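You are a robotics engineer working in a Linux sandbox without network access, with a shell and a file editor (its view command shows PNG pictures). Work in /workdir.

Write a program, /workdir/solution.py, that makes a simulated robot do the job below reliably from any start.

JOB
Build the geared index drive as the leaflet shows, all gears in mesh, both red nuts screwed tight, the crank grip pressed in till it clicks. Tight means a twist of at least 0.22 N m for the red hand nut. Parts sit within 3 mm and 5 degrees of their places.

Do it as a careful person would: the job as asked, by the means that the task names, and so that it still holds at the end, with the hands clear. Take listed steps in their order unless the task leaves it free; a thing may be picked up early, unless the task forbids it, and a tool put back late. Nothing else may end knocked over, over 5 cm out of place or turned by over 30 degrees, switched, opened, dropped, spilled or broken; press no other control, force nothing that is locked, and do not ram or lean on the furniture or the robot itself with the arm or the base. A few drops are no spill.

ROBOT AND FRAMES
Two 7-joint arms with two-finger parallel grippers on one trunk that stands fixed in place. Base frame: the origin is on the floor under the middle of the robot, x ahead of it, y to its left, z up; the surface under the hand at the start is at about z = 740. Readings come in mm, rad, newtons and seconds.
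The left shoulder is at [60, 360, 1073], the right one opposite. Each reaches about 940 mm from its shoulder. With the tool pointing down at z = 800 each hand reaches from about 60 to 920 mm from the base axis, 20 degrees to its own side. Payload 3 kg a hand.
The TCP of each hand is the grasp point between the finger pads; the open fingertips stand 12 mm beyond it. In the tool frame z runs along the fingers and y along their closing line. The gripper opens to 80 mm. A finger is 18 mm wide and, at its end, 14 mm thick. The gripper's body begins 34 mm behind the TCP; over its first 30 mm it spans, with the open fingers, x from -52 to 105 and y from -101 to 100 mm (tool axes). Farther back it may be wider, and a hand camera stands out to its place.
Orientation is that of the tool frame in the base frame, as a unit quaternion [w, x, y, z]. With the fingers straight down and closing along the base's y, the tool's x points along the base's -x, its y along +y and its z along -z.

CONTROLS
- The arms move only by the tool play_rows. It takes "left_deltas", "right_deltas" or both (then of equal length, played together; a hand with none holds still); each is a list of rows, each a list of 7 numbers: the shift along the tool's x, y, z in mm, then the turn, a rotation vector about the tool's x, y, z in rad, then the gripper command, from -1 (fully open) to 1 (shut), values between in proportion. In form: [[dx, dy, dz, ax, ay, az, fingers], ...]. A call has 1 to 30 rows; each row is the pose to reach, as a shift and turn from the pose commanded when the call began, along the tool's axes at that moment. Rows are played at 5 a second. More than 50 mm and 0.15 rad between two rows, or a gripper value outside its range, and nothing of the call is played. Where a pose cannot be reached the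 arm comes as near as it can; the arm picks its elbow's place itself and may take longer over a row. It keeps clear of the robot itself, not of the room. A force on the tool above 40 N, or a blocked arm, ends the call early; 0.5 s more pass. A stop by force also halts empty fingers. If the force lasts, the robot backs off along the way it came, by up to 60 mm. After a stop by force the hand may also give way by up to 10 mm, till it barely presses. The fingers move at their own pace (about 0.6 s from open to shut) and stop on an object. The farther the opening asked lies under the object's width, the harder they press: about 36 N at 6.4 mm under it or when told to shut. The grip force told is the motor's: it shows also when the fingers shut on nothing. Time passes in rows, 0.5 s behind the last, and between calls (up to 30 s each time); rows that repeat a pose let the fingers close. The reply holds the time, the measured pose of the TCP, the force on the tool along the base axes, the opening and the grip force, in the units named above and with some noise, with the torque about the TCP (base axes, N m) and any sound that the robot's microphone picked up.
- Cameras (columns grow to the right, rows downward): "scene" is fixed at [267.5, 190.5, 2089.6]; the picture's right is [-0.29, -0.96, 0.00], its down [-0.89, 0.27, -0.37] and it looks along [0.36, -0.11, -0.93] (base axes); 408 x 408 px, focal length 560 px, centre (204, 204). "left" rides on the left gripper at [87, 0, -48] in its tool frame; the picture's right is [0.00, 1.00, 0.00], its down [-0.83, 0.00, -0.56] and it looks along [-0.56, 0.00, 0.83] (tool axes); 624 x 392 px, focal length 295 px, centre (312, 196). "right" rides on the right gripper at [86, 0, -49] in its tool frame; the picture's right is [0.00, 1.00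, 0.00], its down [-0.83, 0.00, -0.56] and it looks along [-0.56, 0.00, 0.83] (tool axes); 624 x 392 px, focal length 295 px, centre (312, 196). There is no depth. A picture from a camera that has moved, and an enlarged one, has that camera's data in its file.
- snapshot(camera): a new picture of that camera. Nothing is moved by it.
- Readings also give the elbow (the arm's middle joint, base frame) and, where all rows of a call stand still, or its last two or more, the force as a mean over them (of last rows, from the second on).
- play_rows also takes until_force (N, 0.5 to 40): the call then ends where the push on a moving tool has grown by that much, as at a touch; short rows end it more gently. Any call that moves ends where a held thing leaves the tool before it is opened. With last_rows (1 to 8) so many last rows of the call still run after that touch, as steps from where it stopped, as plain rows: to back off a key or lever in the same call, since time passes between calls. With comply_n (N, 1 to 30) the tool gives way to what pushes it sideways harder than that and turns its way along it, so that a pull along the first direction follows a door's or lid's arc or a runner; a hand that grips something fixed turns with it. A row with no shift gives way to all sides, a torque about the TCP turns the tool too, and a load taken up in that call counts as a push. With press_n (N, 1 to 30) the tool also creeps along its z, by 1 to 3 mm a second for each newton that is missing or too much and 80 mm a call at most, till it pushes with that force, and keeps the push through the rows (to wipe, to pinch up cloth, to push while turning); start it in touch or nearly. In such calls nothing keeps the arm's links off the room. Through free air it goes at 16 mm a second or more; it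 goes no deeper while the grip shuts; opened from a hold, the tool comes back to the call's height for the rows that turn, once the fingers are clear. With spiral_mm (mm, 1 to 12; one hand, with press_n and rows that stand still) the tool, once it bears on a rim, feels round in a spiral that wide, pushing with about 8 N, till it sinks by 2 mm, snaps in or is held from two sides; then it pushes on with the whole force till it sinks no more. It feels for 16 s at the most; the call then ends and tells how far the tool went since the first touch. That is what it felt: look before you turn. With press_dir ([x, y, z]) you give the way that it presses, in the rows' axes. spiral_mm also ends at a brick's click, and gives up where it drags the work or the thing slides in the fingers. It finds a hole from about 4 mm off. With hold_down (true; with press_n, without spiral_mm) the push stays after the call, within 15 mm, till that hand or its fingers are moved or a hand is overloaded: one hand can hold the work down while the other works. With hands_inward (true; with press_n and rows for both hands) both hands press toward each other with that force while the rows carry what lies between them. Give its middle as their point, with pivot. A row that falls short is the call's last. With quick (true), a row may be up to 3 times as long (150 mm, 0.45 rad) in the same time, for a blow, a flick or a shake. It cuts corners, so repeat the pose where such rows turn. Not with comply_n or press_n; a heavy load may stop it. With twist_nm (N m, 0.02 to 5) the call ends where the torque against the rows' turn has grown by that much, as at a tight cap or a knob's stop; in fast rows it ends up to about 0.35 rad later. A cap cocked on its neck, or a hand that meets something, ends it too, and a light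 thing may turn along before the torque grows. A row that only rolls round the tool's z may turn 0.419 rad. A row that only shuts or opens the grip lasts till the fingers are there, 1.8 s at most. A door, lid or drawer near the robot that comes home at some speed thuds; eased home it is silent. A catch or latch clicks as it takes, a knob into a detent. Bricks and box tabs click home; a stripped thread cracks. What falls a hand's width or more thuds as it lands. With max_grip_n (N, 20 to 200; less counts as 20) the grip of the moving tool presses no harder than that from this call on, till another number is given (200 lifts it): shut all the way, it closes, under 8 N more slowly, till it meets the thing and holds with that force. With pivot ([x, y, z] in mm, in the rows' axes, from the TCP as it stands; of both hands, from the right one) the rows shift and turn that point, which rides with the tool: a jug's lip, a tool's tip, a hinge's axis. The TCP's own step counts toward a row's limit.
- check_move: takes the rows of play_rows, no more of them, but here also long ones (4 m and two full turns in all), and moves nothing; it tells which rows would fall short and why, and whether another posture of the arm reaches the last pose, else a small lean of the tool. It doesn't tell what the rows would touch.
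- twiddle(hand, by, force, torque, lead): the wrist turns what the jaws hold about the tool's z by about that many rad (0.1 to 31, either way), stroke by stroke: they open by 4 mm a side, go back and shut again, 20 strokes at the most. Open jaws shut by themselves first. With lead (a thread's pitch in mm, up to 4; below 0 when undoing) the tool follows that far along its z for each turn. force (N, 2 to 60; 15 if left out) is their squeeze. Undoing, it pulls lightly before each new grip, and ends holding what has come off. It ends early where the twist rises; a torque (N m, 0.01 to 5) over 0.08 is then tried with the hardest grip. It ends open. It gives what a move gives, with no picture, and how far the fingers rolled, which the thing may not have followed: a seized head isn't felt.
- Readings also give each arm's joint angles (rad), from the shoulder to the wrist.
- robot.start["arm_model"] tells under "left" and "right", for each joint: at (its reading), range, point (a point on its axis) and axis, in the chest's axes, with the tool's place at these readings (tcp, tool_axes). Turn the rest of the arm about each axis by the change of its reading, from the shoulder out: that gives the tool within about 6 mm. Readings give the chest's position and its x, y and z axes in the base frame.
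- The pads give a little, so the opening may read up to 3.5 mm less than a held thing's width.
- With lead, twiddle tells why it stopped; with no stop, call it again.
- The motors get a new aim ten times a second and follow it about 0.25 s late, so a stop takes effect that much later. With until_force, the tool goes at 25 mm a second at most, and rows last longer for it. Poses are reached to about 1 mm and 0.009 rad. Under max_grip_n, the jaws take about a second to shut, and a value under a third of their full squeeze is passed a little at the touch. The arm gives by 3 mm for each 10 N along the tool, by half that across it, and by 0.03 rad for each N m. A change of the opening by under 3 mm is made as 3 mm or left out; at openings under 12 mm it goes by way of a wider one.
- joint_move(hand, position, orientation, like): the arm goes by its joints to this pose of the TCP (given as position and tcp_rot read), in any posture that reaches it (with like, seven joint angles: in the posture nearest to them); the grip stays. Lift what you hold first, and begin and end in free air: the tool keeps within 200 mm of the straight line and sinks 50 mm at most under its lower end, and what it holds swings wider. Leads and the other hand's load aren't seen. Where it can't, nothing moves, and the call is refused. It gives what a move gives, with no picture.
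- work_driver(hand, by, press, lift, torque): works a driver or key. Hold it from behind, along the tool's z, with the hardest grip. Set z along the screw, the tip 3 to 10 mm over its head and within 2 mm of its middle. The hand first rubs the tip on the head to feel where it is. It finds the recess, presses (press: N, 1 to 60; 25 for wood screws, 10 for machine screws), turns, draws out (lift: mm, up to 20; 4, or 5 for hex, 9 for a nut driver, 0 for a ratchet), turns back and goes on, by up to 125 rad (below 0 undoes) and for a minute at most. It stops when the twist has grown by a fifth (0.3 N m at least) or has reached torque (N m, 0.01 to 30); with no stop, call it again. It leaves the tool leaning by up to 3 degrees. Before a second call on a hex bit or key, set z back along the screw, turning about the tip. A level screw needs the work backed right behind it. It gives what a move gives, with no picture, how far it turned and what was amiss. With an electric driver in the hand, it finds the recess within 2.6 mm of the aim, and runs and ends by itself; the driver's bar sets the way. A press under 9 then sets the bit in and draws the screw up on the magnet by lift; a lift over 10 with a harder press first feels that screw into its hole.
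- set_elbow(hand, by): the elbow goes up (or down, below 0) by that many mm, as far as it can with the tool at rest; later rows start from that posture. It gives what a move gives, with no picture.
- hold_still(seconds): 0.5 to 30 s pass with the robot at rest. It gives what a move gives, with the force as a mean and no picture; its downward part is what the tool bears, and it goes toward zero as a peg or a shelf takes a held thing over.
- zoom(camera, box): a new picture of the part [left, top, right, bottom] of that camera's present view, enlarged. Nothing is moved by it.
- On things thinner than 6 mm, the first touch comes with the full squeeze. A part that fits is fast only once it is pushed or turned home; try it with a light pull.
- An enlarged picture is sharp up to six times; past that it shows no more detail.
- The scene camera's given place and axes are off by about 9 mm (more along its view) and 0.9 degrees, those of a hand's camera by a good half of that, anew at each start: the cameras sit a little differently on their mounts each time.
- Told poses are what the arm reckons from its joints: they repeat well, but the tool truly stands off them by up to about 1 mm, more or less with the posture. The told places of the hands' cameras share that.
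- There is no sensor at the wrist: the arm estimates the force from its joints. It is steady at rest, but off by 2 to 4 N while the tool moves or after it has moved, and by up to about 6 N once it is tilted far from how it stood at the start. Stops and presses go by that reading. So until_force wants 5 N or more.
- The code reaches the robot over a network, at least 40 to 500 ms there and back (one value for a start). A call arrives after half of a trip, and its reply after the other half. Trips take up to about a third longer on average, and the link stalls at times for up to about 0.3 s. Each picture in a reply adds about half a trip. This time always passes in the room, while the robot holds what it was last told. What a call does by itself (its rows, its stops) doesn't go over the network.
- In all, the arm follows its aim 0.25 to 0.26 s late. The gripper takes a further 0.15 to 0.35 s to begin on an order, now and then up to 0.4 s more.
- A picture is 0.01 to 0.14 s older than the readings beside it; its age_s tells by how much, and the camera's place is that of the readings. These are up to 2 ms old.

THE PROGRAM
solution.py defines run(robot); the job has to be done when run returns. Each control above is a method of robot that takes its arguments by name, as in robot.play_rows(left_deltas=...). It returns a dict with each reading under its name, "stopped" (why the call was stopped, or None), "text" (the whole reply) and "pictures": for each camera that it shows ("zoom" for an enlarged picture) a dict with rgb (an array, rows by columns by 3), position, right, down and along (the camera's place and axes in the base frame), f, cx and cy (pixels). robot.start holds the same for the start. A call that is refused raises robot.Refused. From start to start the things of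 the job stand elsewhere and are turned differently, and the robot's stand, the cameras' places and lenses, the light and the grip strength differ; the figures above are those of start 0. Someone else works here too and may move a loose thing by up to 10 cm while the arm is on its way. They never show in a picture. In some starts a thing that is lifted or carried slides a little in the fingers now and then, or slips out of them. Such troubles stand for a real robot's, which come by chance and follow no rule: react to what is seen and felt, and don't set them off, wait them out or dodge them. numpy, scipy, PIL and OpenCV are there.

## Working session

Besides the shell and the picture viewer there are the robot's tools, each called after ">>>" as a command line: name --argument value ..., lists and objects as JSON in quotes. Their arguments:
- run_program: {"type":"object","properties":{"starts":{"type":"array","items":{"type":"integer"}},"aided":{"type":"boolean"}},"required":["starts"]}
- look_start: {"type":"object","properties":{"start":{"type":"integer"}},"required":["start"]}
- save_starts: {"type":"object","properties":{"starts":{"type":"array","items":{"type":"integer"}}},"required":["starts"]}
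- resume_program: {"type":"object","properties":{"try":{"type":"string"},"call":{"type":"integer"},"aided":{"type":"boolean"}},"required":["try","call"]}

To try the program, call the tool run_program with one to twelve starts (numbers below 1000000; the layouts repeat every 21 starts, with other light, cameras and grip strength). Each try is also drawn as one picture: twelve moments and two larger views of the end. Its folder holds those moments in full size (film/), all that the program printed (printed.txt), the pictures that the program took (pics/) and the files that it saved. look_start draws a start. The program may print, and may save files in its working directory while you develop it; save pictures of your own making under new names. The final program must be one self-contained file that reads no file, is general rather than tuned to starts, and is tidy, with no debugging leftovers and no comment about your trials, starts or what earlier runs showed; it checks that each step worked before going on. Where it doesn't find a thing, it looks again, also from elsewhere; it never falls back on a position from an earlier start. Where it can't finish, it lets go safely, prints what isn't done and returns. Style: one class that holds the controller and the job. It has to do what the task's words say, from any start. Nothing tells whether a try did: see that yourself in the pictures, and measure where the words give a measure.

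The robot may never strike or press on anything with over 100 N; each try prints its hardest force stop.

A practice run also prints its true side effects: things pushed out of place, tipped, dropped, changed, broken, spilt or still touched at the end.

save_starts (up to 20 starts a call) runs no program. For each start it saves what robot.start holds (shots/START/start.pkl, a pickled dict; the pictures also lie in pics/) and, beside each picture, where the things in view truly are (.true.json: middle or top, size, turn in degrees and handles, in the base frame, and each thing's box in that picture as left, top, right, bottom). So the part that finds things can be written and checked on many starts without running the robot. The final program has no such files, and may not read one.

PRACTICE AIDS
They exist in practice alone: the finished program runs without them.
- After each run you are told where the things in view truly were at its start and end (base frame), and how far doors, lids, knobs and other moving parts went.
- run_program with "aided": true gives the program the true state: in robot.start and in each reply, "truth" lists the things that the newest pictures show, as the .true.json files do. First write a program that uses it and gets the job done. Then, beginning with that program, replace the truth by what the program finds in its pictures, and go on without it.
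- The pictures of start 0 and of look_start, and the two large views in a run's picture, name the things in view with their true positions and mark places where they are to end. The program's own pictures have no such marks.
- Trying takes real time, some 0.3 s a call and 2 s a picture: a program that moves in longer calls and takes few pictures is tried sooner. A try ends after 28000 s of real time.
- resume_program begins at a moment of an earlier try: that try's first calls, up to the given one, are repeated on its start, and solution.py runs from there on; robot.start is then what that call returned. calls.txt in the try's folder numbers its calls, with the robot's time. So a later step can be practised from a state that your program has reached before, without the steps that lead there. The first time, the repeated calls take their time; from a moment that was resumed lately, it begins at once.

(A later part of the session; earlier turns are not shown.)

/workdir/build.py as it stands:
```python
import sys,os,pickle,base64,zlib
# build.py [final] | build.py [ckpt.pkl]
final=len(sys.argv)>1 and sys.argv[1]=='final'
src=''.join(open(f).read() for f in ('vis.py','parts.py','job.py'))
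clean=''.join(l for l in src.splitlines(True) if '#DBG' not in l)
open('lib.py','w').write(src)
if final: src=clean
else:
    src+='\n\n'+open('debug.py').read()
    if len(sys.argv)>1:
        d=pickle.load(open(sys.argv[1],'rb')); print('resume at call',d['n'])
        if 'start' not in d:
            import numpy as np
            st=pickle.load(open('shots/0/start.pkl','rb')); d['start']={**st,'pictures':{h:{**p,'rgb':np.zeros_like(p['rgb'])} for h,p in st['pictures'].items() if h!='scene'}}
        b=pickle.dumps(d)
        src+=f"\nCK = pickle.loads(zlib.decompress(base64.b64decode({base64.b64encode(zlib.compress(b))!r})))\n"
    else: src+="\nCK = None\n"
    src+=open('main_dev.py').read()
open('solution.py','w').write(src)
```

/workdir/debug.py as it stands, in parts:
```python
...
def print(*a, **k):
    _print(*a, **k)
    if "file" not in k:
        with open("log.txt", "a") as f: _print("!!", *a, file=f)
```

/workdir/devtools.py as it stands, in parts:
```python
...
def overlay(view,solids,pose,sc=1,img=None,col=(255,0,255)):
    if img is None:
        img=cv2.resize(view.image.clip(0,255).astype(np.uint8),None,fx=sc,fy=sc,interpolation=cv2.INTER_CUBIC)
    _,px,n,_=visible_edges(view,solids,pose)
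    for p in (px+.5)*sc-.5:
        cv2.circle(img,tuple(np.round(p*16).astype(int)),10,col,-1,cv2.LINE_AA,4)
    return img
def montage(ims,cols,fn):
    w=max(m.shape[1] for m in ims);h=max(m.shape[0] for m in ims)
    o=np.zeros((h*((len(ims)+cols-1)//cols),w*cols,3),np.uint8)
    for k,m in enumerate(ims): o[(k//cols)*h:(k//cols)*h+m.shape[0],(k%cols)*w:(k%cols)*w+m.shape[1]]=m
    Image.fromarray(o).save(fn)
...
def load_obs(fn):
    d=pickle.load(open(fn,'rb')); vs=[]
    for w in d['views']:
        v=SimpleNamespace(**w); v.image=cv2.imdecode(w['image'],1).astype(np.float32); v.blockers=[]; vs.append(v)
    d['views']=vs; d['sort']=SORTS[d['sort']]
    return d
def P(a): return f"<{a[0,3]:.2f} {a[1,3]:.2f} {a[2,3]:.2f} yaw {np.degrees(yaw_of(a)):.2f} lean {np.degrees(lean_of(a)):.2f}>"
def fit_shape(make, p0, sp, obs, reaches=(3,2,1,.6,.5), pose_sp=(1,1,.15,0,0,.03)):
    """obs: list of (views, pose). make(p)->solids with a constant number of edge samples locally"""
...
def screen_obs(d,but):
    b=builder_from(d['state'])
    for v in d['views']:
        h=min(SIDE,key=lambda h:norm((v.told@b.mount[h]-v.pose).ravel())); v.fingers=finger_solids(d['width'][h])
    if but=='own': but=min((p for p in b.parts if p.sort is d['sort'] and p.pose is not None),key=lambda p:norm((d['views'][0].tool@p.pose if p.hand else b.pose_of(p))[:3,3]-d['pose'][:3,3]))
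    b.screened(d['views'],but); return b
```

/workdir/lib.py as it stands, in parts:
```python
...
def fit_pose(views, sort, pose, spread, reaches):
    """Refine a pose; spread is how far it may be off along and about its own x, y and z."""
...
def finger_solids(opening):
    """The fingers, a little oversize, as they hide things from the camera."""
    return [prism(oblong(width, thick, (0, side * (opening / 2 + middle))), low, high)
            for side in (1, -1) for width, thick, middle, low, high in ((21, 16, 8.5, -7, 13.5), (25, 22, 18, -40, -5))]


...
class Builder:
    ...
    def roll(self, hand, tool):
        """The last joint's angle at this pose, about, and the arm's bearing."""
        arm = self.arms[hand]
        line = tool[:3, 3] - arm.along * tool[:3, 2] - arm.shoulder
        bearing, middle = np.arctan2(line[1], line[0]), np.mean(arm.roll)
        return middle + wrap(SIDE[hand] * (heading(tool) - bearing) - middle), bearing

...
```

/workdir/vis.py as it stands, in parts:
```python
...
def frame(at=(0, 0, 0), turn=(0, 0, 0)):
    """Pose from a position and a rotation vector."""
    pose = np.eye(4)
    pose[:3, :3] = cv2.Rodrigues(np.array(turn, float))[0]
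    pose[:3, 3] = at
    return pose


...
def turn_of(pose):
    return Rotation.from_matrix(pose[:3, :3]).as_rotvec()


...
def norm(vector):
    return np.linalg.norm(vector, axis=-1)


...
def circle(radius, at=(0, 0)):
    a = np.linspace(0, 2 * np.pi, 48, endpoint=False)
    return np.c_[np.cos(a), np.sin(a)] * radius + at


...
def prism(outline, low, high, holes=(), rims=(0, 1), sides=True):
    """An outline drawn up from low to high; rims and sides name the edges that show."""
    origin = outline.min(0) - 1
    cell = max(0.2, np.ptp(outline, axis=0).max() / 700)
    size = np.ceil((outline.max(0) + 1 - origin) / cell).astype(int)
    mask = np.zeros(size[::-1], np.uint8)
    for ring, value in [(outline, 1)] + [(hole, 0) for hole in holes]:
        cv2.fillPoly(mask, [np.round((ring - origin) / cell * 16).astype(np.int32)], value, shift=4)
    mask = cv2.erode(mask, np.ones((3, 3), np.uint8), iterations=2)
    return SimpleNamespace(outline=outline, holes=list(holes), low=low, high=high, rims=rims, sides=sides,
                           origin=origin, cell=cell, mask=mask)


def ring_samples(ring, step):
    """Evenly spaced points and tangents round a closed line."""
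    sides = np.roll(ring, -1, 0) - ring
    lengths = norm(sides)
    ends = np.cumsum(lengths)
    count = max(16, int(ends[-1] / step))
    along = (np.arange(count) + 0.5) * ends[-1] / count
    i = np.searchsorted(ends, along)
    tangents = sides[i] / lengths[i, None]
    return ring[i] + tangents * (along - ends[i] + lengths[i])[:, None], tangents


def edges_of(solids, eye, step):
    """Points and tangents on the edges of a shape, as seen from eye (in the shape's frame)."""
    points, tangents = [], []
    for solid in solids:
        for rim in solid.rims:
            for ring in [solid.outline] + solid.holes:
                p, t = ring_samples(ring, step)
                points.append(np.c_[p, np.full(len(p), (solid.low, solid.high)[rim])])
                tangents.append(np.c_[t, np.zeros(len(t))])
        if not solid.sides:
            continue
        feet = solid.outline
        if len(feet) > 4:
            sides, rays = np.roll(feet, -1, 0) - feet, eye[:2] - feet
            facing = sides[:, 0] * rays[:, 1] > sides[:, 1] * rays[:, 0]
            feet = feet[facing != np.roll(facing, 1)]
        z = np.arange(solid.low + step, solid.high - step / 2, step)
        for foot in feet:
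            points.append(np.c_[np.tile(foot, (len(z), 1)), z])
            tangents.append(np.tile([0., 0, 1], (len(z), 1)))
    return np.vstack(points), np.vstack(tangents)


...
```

View /workdir/pics/a.png

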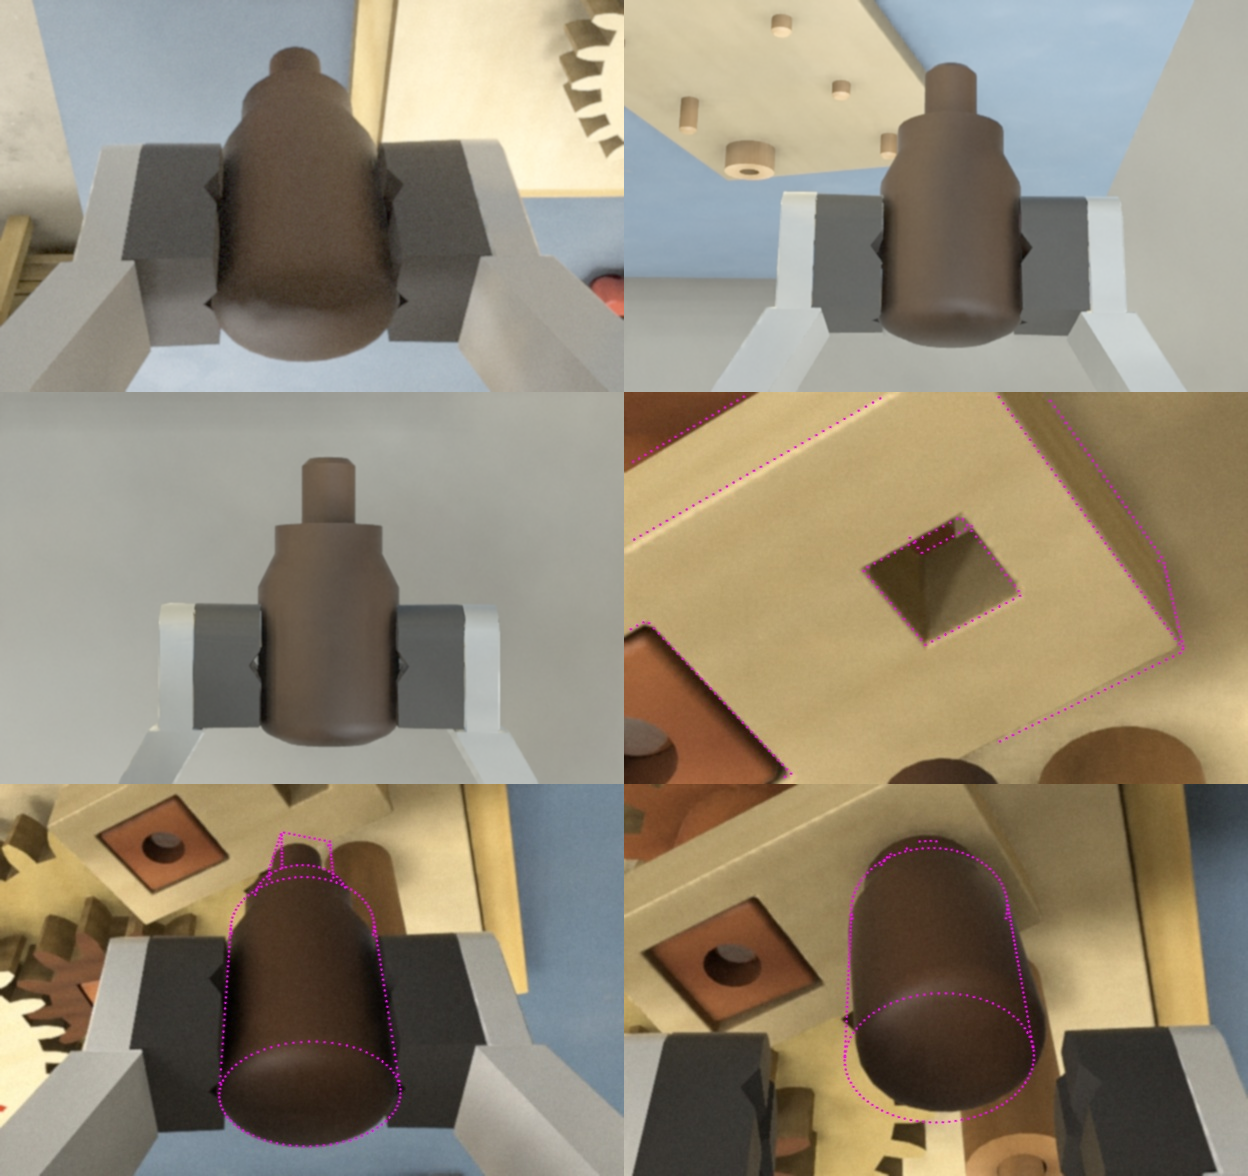

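```bash
cd /workdir && python3 - <<'E'
s=open('vis.py').read()
s=s.replace("origin=origin, cell=cell, mask=mask)","origin=origin, cell=cell, mask=mask, profile=None)")
s=s.replace('''def ring_samples(''','''def turned(profile):
    """A shape turned from (z, radius) points: discs to hide what is behind it, and the profile for its outline."""
    discs = [prism(circle(min(a[1], b[1])), a[0], b[0], rims=(), sides=False)
             for a, b in zip(profile, profile[1:]) if b[0] - a[0] > 2]
    discs[0].profile = np.array(profile, float)
    return discs


def silhouette(profile, eye, step):
    """Points and tangents on the outline of a turned shape."""
    lengths = np.r_[0, np.cumsum(norm(np.diff(profile, axis=0)))]
    z, radii = (np.interp(np.union1d(lengths, np.arange(step / 2, lengths[-1], step)), lengths, v) for v in profile.T)
    rings = np.outer(radii, np.exp(1j * np.linspace(0, 2 * np.pi, max(24, int(60 / step)), endpoint=False)))
    mesh = np.dstack([rings.real, rings.imag, z[:, None] + 0 * rings.real])
    up, around = np.diff(mesh, axis=0), np.roll(mesh, -1, 1) - mesh
    facing = (np.cross(around[:-1] + around[1:], up) * (eye - mesh[:-1])).sum(2) > 0
    sides, rims = facing != np.roll(facing, 1, 1), facing[1:] != facing[:-1]
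    tangents = np.vstack([up[sides], around[1:-1][rims]])
    return np.vstack([(mesh[:-1] + up / 2)[sides], (mesh + around / 2)[1:-1][rims]]), tangents / norm(tangents)[:, None]


def ring_samples(''')
s=s.replace('''    for solid in solids:
        for rim in solid.rims:''','''    for solid in solids:
        if solid.profile is not None:
            p, t = silhouette(solid.profile, eye, step)
            points.append(p)
            tangents.append(t)
        for rim in solid.rims:''')
open('vis.py','w').write(s)
E
python3 build.py >/dev/null; cat > t13.py <<'E'
from devtools import *
O=pickle.load(open('runs/010_start0/grip.pkl','rb'))
for v,p in O: v.blockers=[(finger_solids(19.8),O[0][0].tool)]
def make(p): return turned([(0,0),(0,p[0]-.8),(.8,p[0]),(10,p[0]),(10,p[1]),(p[2],p[1]),(p[3],p[4]),(p[5],p[4]),(p[6],p[7]),(p[8],p[9]),(42,0)])
p0=(3.95,7.9,14.3,20.8,10.45,39,40.6,9.6,41.7,6.5)
obs=[([v],P0@frame((0,0,.7))) for v,P0 in O]
import devtools
_e=devtools.edges_of
devtools.edges_of=lambda a,eye,st:_e(a,eye,.12)
p,Q=fit_shape(make,p0,(.3,.3,1,1,.3,.5,.3,.5,.3,1),obs,(2,1.5,1,.7,.5),(1.5,1.5,1.5,.01,.01,.001))
print([P(q) for q in Q],P(O[0][1]))
ims=[overlay(v,make(p),q) for (v,_),q in zip(O,Q)]
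for f in ('o005','o007','o008'):
    d=load_obs(f'runs/010_start0/{f}.pkl'); screen_obs(d,'own')
    k=SimpleNamespace(solids=make(p),folds=0)
    q,s=fit_pose(d['views'],k,d['pose']@frame((0,0,1)),(2,2,1,.001,.001,0) if f=='o005' else (2,2,2,.05,.05,0),(3,2,1,.6)); print(f,P(q),s, np.degrees(turn_of(q)))
    ims.append(overlay(d['views'][0],k.solids,q))
montage(ims,2,'pics/a.png')
E
python3 t13.py
```

```text
2 [ 3.81  7.96 13.63 19.76 10.38 38.98 40.47  9.39 41.84  6.61] 0.93
1.5 [ 3.89  7.97 13.69 19.37 10.34 39.05 40.48  9.36 41.89  6.5 ] 0.98
1 [ 3.91  7.97 13.73 19.14 10.35 39.06 40.48  9.33 41.93  6.41] 0.97
0.7 [ 3.91  7.97 13.8  19.06 10.39 38.99 40.49  9.3  41.95  6.32] 0.89
0.5 [ 3.93  7.97 13.87 19.06 10.44 38.91 40.5   9.29 41.99  6.21] 0.85
['<599.49 97.62 862.89 yaw -104.77 lean 0.10>', '<599.14 100.16 863.14 yaw -105.10 lean 0.69>', '<598.72 99.79 863.60 yaw -105.10 lean 0.61>'] <600.63 99.70 862.02 yaw -104.77 lean 0.36>
o005 <682.45 454.21 748.51 yaw -0.00 lean 0.00> 0.8270407209519701 [-0.     0.002  0.   ]
o007 <678.92 179.00 823.18 yaw -29.42 lean 0.72> 0.8656951576307174 [  0.034  -0.724 -29.423]
o008 <679.69 179.87 794.00 yaw -29.43 lean 4.44> 0.9095393042094096 [ -4.195  -1.589 -29.501]
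```

View /workdir/pics/a.png

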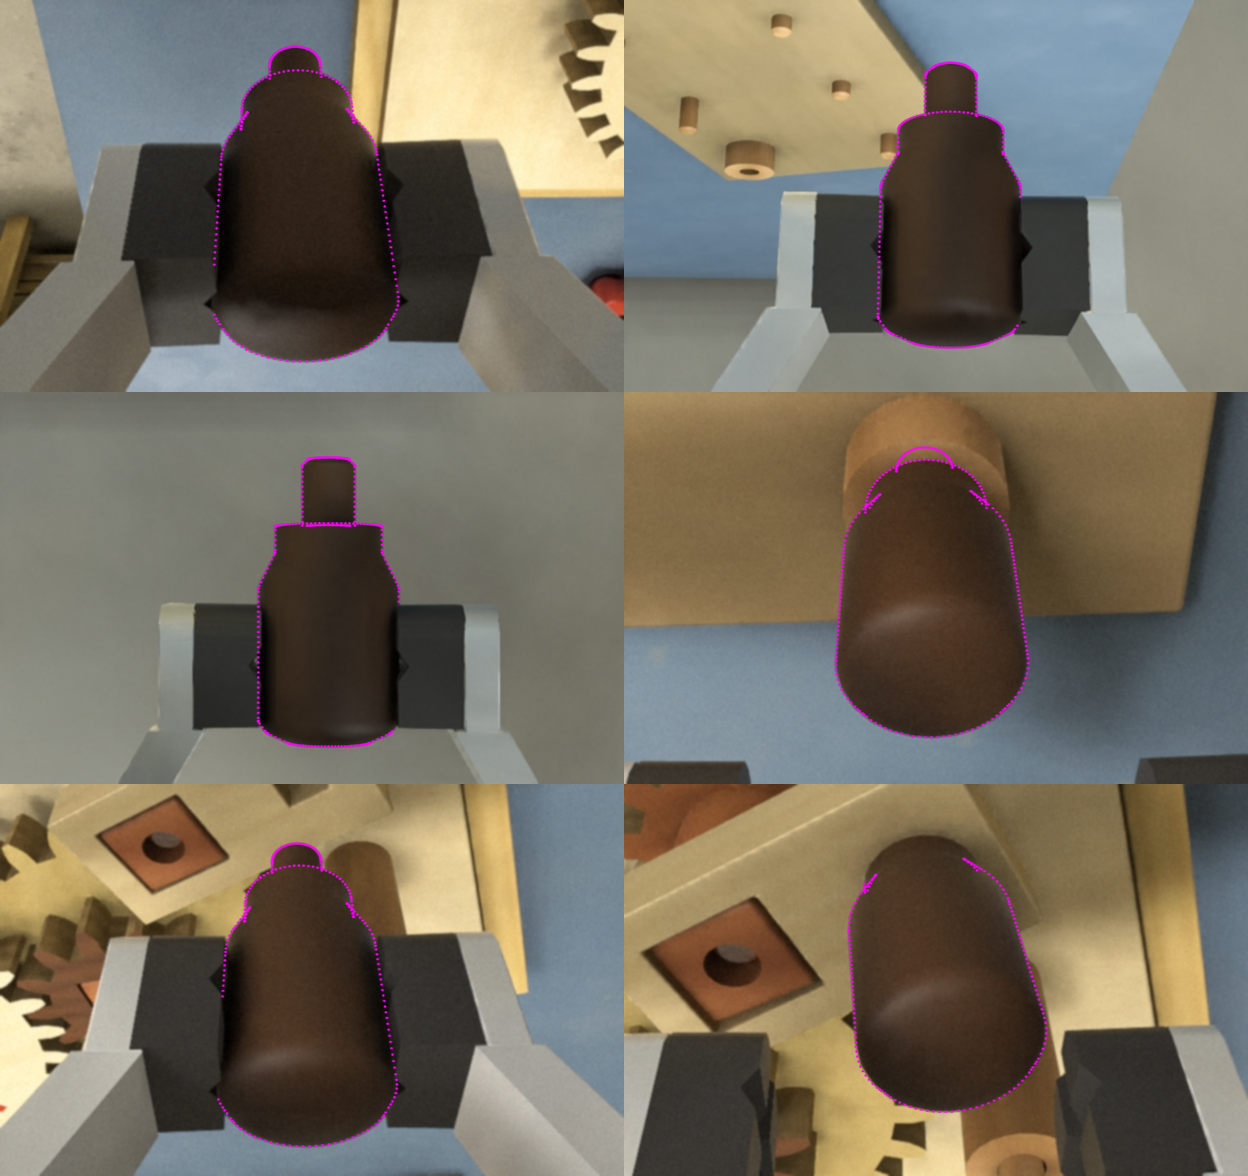

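```bash
cd /workdir && ls && wc -l *.py
```

```text
build.py
cal0.pkl
debug.py
devtools.py
explore_lib.py
job.py
lg.sh
lib.py
main_dev.py
mont.py
parts.py
pics
runs
shots
showlog.py
solution.py
start0
t1.py
t10.py
t11.py
t12.py
t13.py
t2.py
t3.py
t4.py
t5.py
t6.py
t7.py
t8.py
t9.py
vis.py
    19 build.py
    65 debug.py
    77 devtools.py
    37 explore_lib.py
   862 job.py
  1338 lib.py
    20 main_dev.py
    11 mont.py
   218 parts.py
    11 showlog.py
  1427 solution.py
     8 t1.py
    12 t10.py
     9 t11.py
     8 t12.py
    18 t13.py
    60 t2.py
    15 t3.py
    13 t4.py
    21 t5.py
    18 t6.py
    13 t7.py
    15 t8.py
    25 t9.py
   258 vis.py
  4578 total
```

```bash
cd /workdir && cat vis.py
```

```text
from itertools import product
from types import SimpleNamespace

import cv2
import numpy as np
from scipy.optimize import least_squares
from scipy.spatial.transform import Rotation

# ---------------------------------------------------------------- poses (4 x 4, mm)

def frame(at=(0, 0, 0), turn=(0, 0, 0)):
    """Pose from a position and a rotation vector."""
    pose = np.eye(4)
    pose[:3, :3] = cv2.Rodrigues(np.array(turn, float))[0]
    pose[:3, 3] = at
    return pose


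def flat(x, y, z, yaw=0.0):
    """Upright pose, turned by yaw about the vertical."""
    return frame((x, y, z), (0, 0, yaw))


def inverse(pose):
    out = np.eye(4)
    out[:3, :3] = pose[:3, :3].T
    out[:3, 3] = -pose[:3, :3].T @ pose[:3, 3]
    return out


def apply(pose, points):
    return np.asarray(points, float) @ pose[:3, :3].T + pose[:3, 3]


def turn_of(pose):
    return Rotation.from_matrix(pose[:3, :3]).as_rotvec()


def yaw_of(pose):
    return np.arctan2(pose[1, 0], pose[0, 0])


def lean_of(pose):
    return np.arccos(np.clip(pose[2, 2], -1, 1))


def wrap(angle, period=2 * np.pi):
    return (angle + period / 2) % period - period / 2


def norm(vector):
    return np.linalg.norm(vector, axis=-1)


# ---------------------------------------------------------------- shapes

def circle(radius, at=(0, 0)):
    a = np.linspace(0, 2 * np.pi, 48, endpoint=False)
    return np.c_[np.cos(a), np.sin(a)] * radius + at


def oblong(length, width, at=(0, 0)):
    return np.array([[1, 1], [-1, 1], [-1, -1], [1, -1]]) * [length / 2, width / 2] + at


def prism(outline, low, high, holes=(), rims=(0, 1), sides=True):
    """An outline drawn up from low to high; rims and sides name the edges that show."""
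    origin = outline.min(0) - 1
    cell = max(0.2, np.ptp(outline, axis=0).max() / 700)
    size = np.ceil((outline.max(0) + 1 - origin) / cell).astype(int)
    mask = np.zeros(size[::-1], np.uint8)
    for ring, value in [(outline, 1)] + [(hole, 0) for hole in holes]:
        cv2.fillPoly(mask, [np.round((ring - origin) / cell * 16).astype(np.int32)], value, shift=4)
    mask = cv2.erode(mask, np.ones((3, 3), np.uint8), iterations=2)
    return SimpleNamespace(outline=outline, holes=list(holes), low=low, high=high, rims=rims, sides=sides,
                           origin=origin, cell=cell, mask=mask, profile=None)


def turned(profile):
    """A shape turned from (z, radius) points: discs to hide what is behind it, and the profile for its outline."""
    discs = [prism(circle(min(a[1], b[1])), a[0], b[0], rims=(), sides=False)
             for a, b in zip(profile, profile[1:]) if b[0] - a[0] > 2]
    discs[0].profile = np.array(profile, float)
    return discs


def silhouette(profile, eye, step):
    """Points and tangents on the outline of a turned shape."""
    lengths = np.r_[0, np.cumsum(norm(np.diff(profile, axis=0)))]
    z, radii = (np.interp(np.union1d(lengths, np.arange(step / 2, lengths[-1], step)), lengths, v) for v in profile.T)
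    rings = np.outer(radii, np.exp(1j * np.linspace(0, 2 * np.pi, max(24, int(60 / step)), endpoint=False)))
    mesh = np.dstack([rings.real, rings.imag, z[:, None] + 0 * rings.real])
    up, around = np.diff(mesh, axis=0), np.roll(mesh, -1, 1) - mesh
    facing = (np.cross(around[:-1] + around[1:], up) * (eye - mesh[:-1])).sum(2) > 0
    sides, rims = facing != np.roll(facing, 1, 1), facing[1:] != facing[:-1]
    tangents = np.vstack([up[sides], around[1:-1][rims]])
    return np.vstack([(mesh[:-1] + up / 2)[sides], (mesh + around / 2)[1:-1][rims]]), tangents / norm(tangents)[:, None]


def ring_samples(ring, step):
    """Evenly spaced points and tangents round a closed line."""
    sides = np.roll(ring, -1, 0) - ring
    lengths = norm(sides)
    ends = np.cumsum(lengths)
    count = max(16, int(ends[-1] / step))
    along = (np.arange(count) + 0.5) * ends[-1] / count
    i = np.searchsorted(ends, along)
    tangents = sides[i] / lengths[i, None]
    return ring[i] + tangents * (along - ends[i] + lengths[i])[:, None], tangents


def edges_of(solids, eye, step):
    """Points and tangents on the edges of a shape, as seen from eye (in the shape's frame)."""
    points, tangents = [], []
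    for solid in solids:
        if solid.profile is not None:
            p, t = silhouette(solid.profile, eye, step)
            points.append(p)
            tangents.append(t)
        for rim in solid.rims:
            for ring in [solid.outline] + solid.holes:
                p, t = ring_samples(ring, step)
                points.append(np.c_[p, np.full(len(p), (solid.low, solid.high)[rim])])
                tangents.append(np.c_[t, np.zeros(len(t))])
        if not solid.sides:
            continue
        feet = solid.outline
        if len(feet) > 4:
            sides, rays = np.roll(feet, -1, 0) - feet, eye[:2] - feet
            facing = sides[:, 0] * rays[:, 1] > sides[:, 1] * rays[:, 0]
            feet = feet[facing != np.roll(facing, 1)]
        z = np.arange(solid.low + step, solid.high - step / 2, step)
        for foot in feet:
            points.append(np.c_[np.tile(foot, (len(z), 1)), z])
            tangents.append(np.tile([0., 0, 1], (len(z), 1)))
    return np.vstack(points), np.vstack(tangents)


def hidden(points, eye, solids):
    """Which points have one of the solids between them and the eye (all in the solids' frame)."""
    rays = eye - points
    rays[np.abs(rays) < 1e-6] = 1e-6
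    out = np.zeros(len(points), bool)
    for solid in solids:
        a = (np.r_[solid.origin, solid.low + 0.3] - points) / rays
        b = (np.r_[solid.outline.max(0), solid.high - 0.3] - points) / rays
        enter = np.minimum(a, b).max(1).clip(0, None)
        leave = np.maximum(a, b).min(1).clip(None, 1)
        i = np.flatnonzero((leave > enter) & ~out)
        t = enter[i, None] + (leave - enter)[i, None] * np.linspace(0, 1, 24)
        cells = np.rint((points[i, None, :2] + t[..., None] * rays[i, None, :2] - solid.origin) / solid.cell).astype(int)
        rows, columns = solid.mask.shape
        out[i] = solid.mask[cells[..., 1].clip(0, rows - 1), cells[..., 0].clip(0, columns - 1)].any(1)
    return out


# ---------------------------------------------------------------- pictures

def make_view(picture, mount=np.eye(4), blockers=()):
    """A picture with its camera's told pose, its corrected pose and what may hide things in it."""
    told = np.eye(4)
    axes = np.c_[picture["right"], picture["down"], picture["along"]]
    told[:3, :3] = Rotation.from_matrix(axes).as_matrix()
    told[:3, 3] = picture["position"]
    image = cv2.GaussianBlur(picture["rgb"].astype(np.float32), (0, 0), 0.8)
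    return SimpleNamespace(image=image, told=told, pose=told @ mount, f=picture["f"], blockers=list(blockers),
                           centre=np.array([picture["cx"], picture["cy"]]) - 0.5, size=np.array(image.shape[1::-1]))


def project(view, points):
    local = apply(inverse(view.pose), points)
    return view.centre + view.f * local[..., :2] / local[..., 2:].clip(1, None)


def sample(image, pixels):
    pixels = np.ascontiguousarray(pixels, np.float32)
    return cv2.remap(image, pixels, None, cv2.INTER_LINEAR, borderMode=cv2.BORDER_REPLICATE)


def in_sight(view, points, margin=4):
    """Which world points lie inside the picture with nothing known in front of them."""
    pixels = project(view, points)
    seen = np.all((pixels > margin) & (pixels < view.size - 1 - margin), axis=1)
    for solids, pose in view.blockers:
        back = inverse(pose)
        seen[seen] = ~hidden(apply(back, points[seen]), apply(back, view.pose[:3, 3]), solids)
    return seen


def visible_edges(view, solids, pose, spacing=5):
    """The shape's edge points that the view shows, their pixels and normals, and which run across the shape's x."""
    eye = apply(inverse(pose), view.pose[:3, 3])
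    points, tangents = edges_of(solids, eye, max(0.6, spacing * norm(eye) / view.f))
    seen = in_sight(view, apply(pose, points))
    seen[seen] = ~hidden(points[seen], eye, solids)
    points, tangents = points[seen], tangents[seen]
    pixels = project(view, apply(pose, points))
    along = project(view, apply(pose, points + 0.1 * tangents)) - pixels
    along /= norm(along)[:, None] + 1e-9
    return points, pixels, np.c_[-along[:, 1], along[:, 0]], np.abs(tangents[:, 1]) > 0.6


def edge_profiles(view, pixels, normals, reach):
    """Contrast across each edge point, in whole pixels out to reach on either side."""
    steps = np.arange(-reach - 1, reach + 2)
    line = pixels[:, None] + normals[:, None] * steps[:, None]
    side = normals[:, None, ::-1] * [1.2, -1.2]
    colour = (sample(view.image, line - side) + sample(view.image, line) + sample(view.image, line + side)) / 3
    return norm(colour[:, 2:] - colour[:, :-2]) / np.sqrt(colour[:, 1:-1].mean(2) + 40)


def nearest_edges(view, pixels, normals, reach):
    """Offset to the likeliest picture edge along each normal, and a weight that is 0 where none shows."""
    contrast = edge_profiles(view, pixels, normals, reach + 1)
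    before, middle, after = contrast[:, :-2], contrast[:, 1:-1], contrast[:, 2:]
    steps = np.arange(-reach, reach + 1)
    merit = np.sqrt(middle) * ((middle >= before) & (middle > after)) * np.exp(-(steps / reach) ** 2)
    rows, i = np.arange(len(pixels)), merit.argmax(1)
    a, b, c = before[rows, i], middle[rows, i], after[rows, i]
    offsets = steps[i] + (0.5 * (a - c) / np.minimum(a - 2 * b + c, -1e-6)).clip(-0.5, 0.5)
    return offsets, ((b - 0.3) / 0.9).clip(0, 1) * (merit[rows, i] > 0)


def fit_edges(views, solids, model, spread, reaches):
    """Fit parameters so that the shape's edges lie on those in the views.

    model(x, view) gives the shape's pose in that view; x starts at zero, within about spread.
    reaches are the search widths of the rounds in mm. Returns x and the share of edges that were met,
    in which those along and those across the shape count alike.
    """
    spread = np.array(spread, float)
    x = np.zeros(len(spread))
    share = 0.0
    for reach in reaches:
        slopes, rows = [], []
        for view in views:
            pose = model(x, view)
            points, pixels, normals, across = visible_edges(view, solids, pose)
            if len(points) < 8:
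                continue
            world = apply(pose, points)
            per_mm = view.f / np.median(apply(inverse(view.pose), world)[:, 2])
            width = int(np.clip(round(reach * per_mm), 2, 60))
            offsets, weight = nearest_edges(view, pixels, normals, width)
            moved = [project(view, apply(model(x + d, view), points)) - pixels for d in np.diag(spread * 1e-3)]
            slopes.append(np.array([(m * normals).sum(1) * 1e3 for m in moved]).T)
            rows.append([offsets, weight, np.full(len(points), 0.3 * width), across])
        if not slopes:
            return x, 0.0
        slope, (miss, weight, scale, across) = np.vstack(slopes), np.hstack(rows)
        step = np.zeros(len(x))
        for _ in range(6):
            w = weight / (1 + ((miss - slope @ step) / scale) ** 2) ** 2 / (2 * scale) ** 2
            step = np.linalg.solve((slope.T * w) @ slope + np.eye(len(x)), slope.T @ (w * miss) - x / spread)
        x = x + step * spread
        met = (np.abs(miss - slope @ step) < 1.6 * scale) * np.minimum(1, 2 * weight)
        share = np.sqrt(np.prod([met[across == side].sum() / (np.sum(across == side) + 1) for side in (0, 1)]))
    return x, share
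```

```bash
cd /workdir && cat parts.py
```

```text
# ---------------------------------------------------------------- the kit

def gear(teeth, holes=()):
    """A module 4 gear wheel with a tooth on its x axis."""
    flank = np.array([(-5.1, 2.65), (-2.5, 2.75), (0, 2.45), (2, 1.8), (3.6, 1.0)]) + [2 * teeth, 0]
    tooth = np.vstack([flank * [1, -1], flank[::-1]]) @ [1, 1j]
    ring = np.concatenate([tooth * np.exp(2j * np.pi * k / teeth) for k in range(teeth)])
    return prism(np.c_[ring.real, ring.imag], 0, 12, holes, sides=False)


def lobed():
    a = np.linspace(0, 2 * np.pi, 72, endpoint=False)
    return np.c_[np.cos(a), np.sin(a)] * (16.45 + 1.95 * np.cos(6 * a))[:, None]


def ring_mark(radius, z, at=(0, 0)):
    return prism(circle(radius, at), z - 0.1, z, rims=(1,), sides=False)


def surface_points(solids, step=4.0):
    """Points over a shape's sides and tops, for keeping clear of it."""
    points = []
    for solid in solids:
        ring = ring_samples(solid.outline, step)[0]
        for z in np.linspace(solid.low, solid.high, int((solid.high - solid.low) / 7) + 2):
            points.append(np.c_[ring, np.full(len(ring), z)])
        stride = int(2 * step / solid.cell)
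        top = np.argwhere(solid.mask[::stride, ::stride])[:, ::-1] * stride * solid.cell + solid.origin
        points.append(np.c_[top, np.full(len(top), solid.high)])
    return np.vstack(points)


def grasp(width, floor, middle, step=None, first=0.0):
    """Jaws across width, with their tips at height floor and their hold about height middle.

    The closing line lies at first plus any multiple of step degrees (any way if None).
    """
    angles = np.radians(first + np.arange(0, 360, step or 15))
    return SimpleNamespace(width=width, floor=floor, middle=middle, angles=angles)


def kind(name, solids, face, colour, folds, grasps=()):
    """A sort of thing. face indexes the solid whose top is looked for; it looks the same in folds turns (0: round)."""
    cloud = surface_points(solids)
    corners = len(solids[face].outline)
    pitch = 2 * np.pi / (corners // 10 if corners > 100 else max(2, folds))
    return SimpleNamespace(name=name, solids=solids, face=solids[face], colour=np.array(colour), folds=folds,
                           pitch=pitch, grasps=grasps, cloud=cloud, height=max(s.high for s in solids),
                           radius=norm(cloud[:, :2]).max())


# Pins of the base, from the middle of its top: x, y, height.
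LEFT_STUD, MIDDLE_AXLE, INDEX_AXLE, RIGHT_STUD = (-112, 20, 72), (-45, 20, 52), (39, 20, 52), (118, 20, 72)
CRANK_AXLE = (-81, -42.35, 44)
PINS = LEFT_STUD, MIDDLE_AXLE, INDEX_AXLE, RIGHT_STUD, CRANK_AXLE
BASE_HEIGHT, BOARD_HEIGHT = 18.0, 9.0
BORE = circle(4.2)

# Colours are log(R/G), log(B/G) and log brightness, each less the bench top's.
BASE = kind("base", [prism(oblong(315.9, 206.3), -18, -6.2, sides=False),
                     prism(oblong(289.4, 179.7), -6.2, -0.5, rims=(1,), sides=False)]
            + [prism(circle(4, pin[:2]), 0, pin[2] - 1) for pin in PINS]
            + [ring_mark(3, pin[2], pin[:2]) for pin in PINS], 0, (0.26, -0.45, 0.45), 1)
BOARD = kind("peg board", [prism(oblong(195, 125), 0, BOARD_HEIGHT)], 0, (0.3, -0.44, 0.08), 2)
BOARD.cloud = np.vstack([BOARD.cloud, list(product((-63, -57, -3, 3, 57, 63), (-35, -30, 30, 35), (16, 23)))])
WHITE_SPACER = kind("white spacer", [prism(circle(11.93), 0, 8, [BORE])], 0, (0.18, -0.18, 0.62), 0,
                    [grasp(24, 2, 5)])
BLUE_SPACER = kind("blue spacer", [prism(circle(11.93), 0, 21, [BORE])], 0, (-0.27, 0.27, -0.16), 0,
                   [grasp(24, 6, 13)])
MIDDLE_GEAR = kind("middle gear", [gear(24), prism(oblong(17.8, 17.8), 12, 24, [BORE])],
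                   0, (0.27, -0.54, 0.3), 4, [grasp(18, 13.5, 19, 90)])
CRANK_GEAR = kind("crank gear", [gear(12), prism(circle(12.95), 12, 28),
                                 prism(oblong(17.8, 17.8), 28, 40, [BORE])],
                  0, (0.56, -0.55, -0.14), 4, [grasp(18, 29.5, 35, 90), grasp(26, 14, 21)])
PINION = kind("pinion", [gear(12, [oblong(18.8, 18.8)])], 0, (0.45, -0.39, -0.41), 4,
              [grasp(54, 2.2, 7, 30, 15)])
INDEX_GEAR = kind("index gear", [gear(30), prism(circle(14.95), 12, 23.5, [BORE])]
                  + [prism(apply(flat(0, 0, 0, k * np.pi / 3), np.c_[oblong(14.8, 3.7, (42, 0)), np.zeros(4)])[:, :2],
                           11.9, 12, rims=(1,), sides=False) for k in range(6)],
                  0, (0.23, -0.37, 0.45), 6, [grasp(30, 13.5, 18.5)])
PILLAR = kind("pillar", [prism(circle(9.95), 0, 45, [circle(4.4)])], 0, (0.38, -0.47, 0.2), 0,
              [grasp(20, 31, 38)])
BRIDGE = kind("bridge", [prism(oblong(261.5, 27.8), 0.3, 12, [circle(4.5, (x, 0)) for x in (-115, -48, 36, 115)])],
              0, (0.56, -0.51, -0.05), 1, [grasp(28, 2.2, 7, 180, 90)])
NUT = kind("nut", [prism(circle(9.1), 0, 6.6, rims=(0,)), prism(lobed(), 6.6, 18.4), ring_mark(5.5, 19)],
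           1, (0.97, -0.34, -0.12), 6, [grasp(33, 4, 12, 60, 30)])
ARM = kind("crank arm", [prism(oblong(57.8, 31.8), 0, 12, [oblong(18.9, 18.9, (-13, 0)), oblong(8.6, 8.6, (17, 0))])],
           0, (0.25, -0.39, 0.38), 1, [grasp(32, 2.2, 7, 180, 90), grasp(58, 2.2, 7, 180)])
GRIP = kind("crank grip", [prism(oblong(8, 8), 0, 10), prism(circle(7), 10, 16), prism(circle(10.3), 16, 41)],
            2, (0.38, -0.32, -0.51), 0, [grasp(21, 24, 31)])


# ---------------------------------------------------------------- finding things

def tones(image):
    logs = np.log(image + 6)
    return np.dstack([logs[..., 0] - logs[..., 1], logs[..., 2] - logs[..., 1], np.log(image.mean(2) + 6)])


def bench_tones(view):
    """The view's colours measured against those of the blue bench top."""
    colours = tones(view.image)
    blueness = colours[..., 1] - colours[..., 0]
    return colours - np.median(colours[blueness > np.percentile(blueness, 97) - 0.25], axis=0)


def is_bench(colours):
    return (np.abs(colours[..., 1] - colours[..., 0]) < 0.3) & (colours[..., 2] > -1.0)


def likeness(colours, colour):
    return np.exp(-0.5 * (((colours - colour) / [0.11, 0.11, 0.35]) ** 2).sum(-1))


def plan_view(view, z, cell):
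    """A level grid of world points at height z under the view, their pixels, and which are in the picture."""
    eye, along = view.pose[:3, 3], view.pose[:3, 2]
    centre = eye + along * (z - eye[2]) / along[2]
    steps = np.arange(-1, 1, cell / (1.1 * (eye[2] - z) + 40)) * (1.1 * (eye[2] - z) + 40)
    points = np.stack([*np.meshgrid(centre[0] + steps, centre[1] + steps), np.full((len(steps),) * 2, z)], -1)
    pixels = project(view, points)
    inside = np.all((pixels > 1) & (pixels < view.size - 2), axis=-1)
    return points, pixels, inside


def candidates(view, sort, level, count=4):
    """Likely upright poses of a thing whose origin is at height level, by its top's outline and colour."""
    cell = 1.2 if sort.radius < 70 else 2.0
    face = sort.face
    points, pixels, inside = plan_view(view, level + face.high, cell)
    image = sample(view.image, pixels)
    gx, gy = (cv2.Sobel(image, cv2.CV_32F, *d, scale=0.25) for d in ((1, 0), (0, 1)))
    doubled = ((gx + 1j * gy) ** 2).sum(2)
    strength = np.sqrt(np.abs(doubled) / (image.mean(2) + 40))
    doubled *= inside * np.minimum(1, strength / 1.5) / (np.abs(doubled) + 1e-6)
    layers = np.dstack([doubled.real, doubled.imag, likeness(sample(bench_tones(view), pixels), sort.colour) * inside])
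    layers = cv2.GaussianBlur(layers.astype(np.float32), (0, 0), 0.8)
    rim, tangents = (np.vstack(v) @ [1, 1j] for v in zip(*(ring_samples(r, cell) for r in [face.outline] + face.holes)))
    stride = max(1, int(cell / face.cell))
    top = (np.argwhere(face.mask[::stride, ::stride])[:, ::-1] * stride * face.cell + face.origin) @ [1, 1j]
    half = int(np.abs(rim).max() / cell) + 2
    yaws = np.arange(0, sort.pitch, 1.6 / half) if sort.folds else [0.0]
    best, best_yaw = np.full(inside.shape, -9.0), np.zeros(inside.shape)
    for yaw in yaws:
        turn = np.exp(1j * yaw)
        pattern = np.zeros((2 * half + 1, 2 * half + 1, 3), np.float32)
        normals = -(tangents * turn) ** 2
        for layer, spots, values in ((0, rim, normals.real), (1, rim, normals.imag), (2, top, 0.6)):
            spots = spots * turn / cell + half * (1 + 1j)
            np.add.at(pattern[..., layer], (np.rint(spots.imag).astype(int), np.rint(spots.real).astype(int)),
                      values / len(spots))
        score = np.pad(cv2.matchTemplate(layers, pattern, cv2.TM_CCORR), half)
        best_yaw[score > best] = yaw
        best = np.maximum(best, score)
    found = []
    for _ in range(count):
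        row, column = np.unravel_index(best.argmax(), best.shape)
        if best[row, column] < 0.45:
            break
        found.append(flat(*points[row, column, :2], level, best_yaw[row, column]))
        cv2.circle(best, (int(column), int(row)), min(half, 15), -9, -1)
    return found


def top_likeness(view, sort, pose):
    """How well the colour of the thing's top, where it shows, suits its sort."""
    face = sort.face
    stride = max(1, int(np.sqrt(face.mask.sum() / 300)))
    top = np.argwhere(face.mask[::stride, ::stride])[:, ::-1] * stride * face.cell + face.origin
    top = np.c_[top, np.full(len(top), face.high)]
    top = apply(pose, top[~hidden(top, apply(inverse(pose), view.pose[:3, 3]), sort.solids)])
    top = top[in_sight(view, top)]
    if len(top) < 20:
        return 0.0
    colour = np.median(sample(bench_tones(view), project(view, top)[None])[0], axis=0)
    top_likeness.last = colour  #DBG
    return likeness(colour, sort.colour)


def fit_pose(views, sort, pose, spread, reaches):
    """Refine a pose; spread is how far it may be off along and about its own x, y and z."""
    spread = np.array(spread, float)
    if not sort.folds:
        spread[5] = 0
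    free = np.flatnonzero(spread)

    def model(x, view=None):
        change = np.zeros(6)
        change[free] = x
        return pose @ frame(change[:3], change[3:])

    x, share = fit_edges(views, sort.solids, model, spread[free], reaches)
    return model(x), share


def fit_any_turn(views, sort, pose, spread, reaches):
    """Refine a pose, trying each turn in which the outline alone looks the same."""
    starts = product((0, 6, -6, 12, -12) if sort is BRIDGE else (0,), (0, 0.35, -0.35) if sort is NUT else (0,))
    pose, share = max((fit_pose(views, sort, pose @ flat(x, 0, 0, a), spread, reaches) for x, a in starts),
                      key=lambda fit: fit[1])
    turns = np.arange(sort.pitch, 2 * np.pi / sort.folds - 0.01, sort.pitch) if sort.folds else []
    if share < 0.4 or not len(turns):
        return pose, share
    other = max((fit_pose(views, sort, pose @ flat(0, 0, 0, a), spread, reaches[-2:]) for a in turns),
                key=lambda fit: fit[1])
    return other if other[1] > share + 0.01 else (pose, share)


def find(view, sort, level):
    """Things of this sort standing at this level in the view, as (merit, pose), the best first."""
    found = []
    for pose in candidates(view, sort, level):
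        pose, share = fit_any_turn([view], sort, pose, (3, 3, 1.5, 0, 0, 0.05), (3, 2, 1.5))
        if share > 0.45 and in_sight(view, apply(pose, sort.cloud)).mean() > 0.6:
            found.append((share * top_likeness(view, sort, pose) ** 0.3, pose))
    return sorted(found, key=lambda f: -f[0])
```

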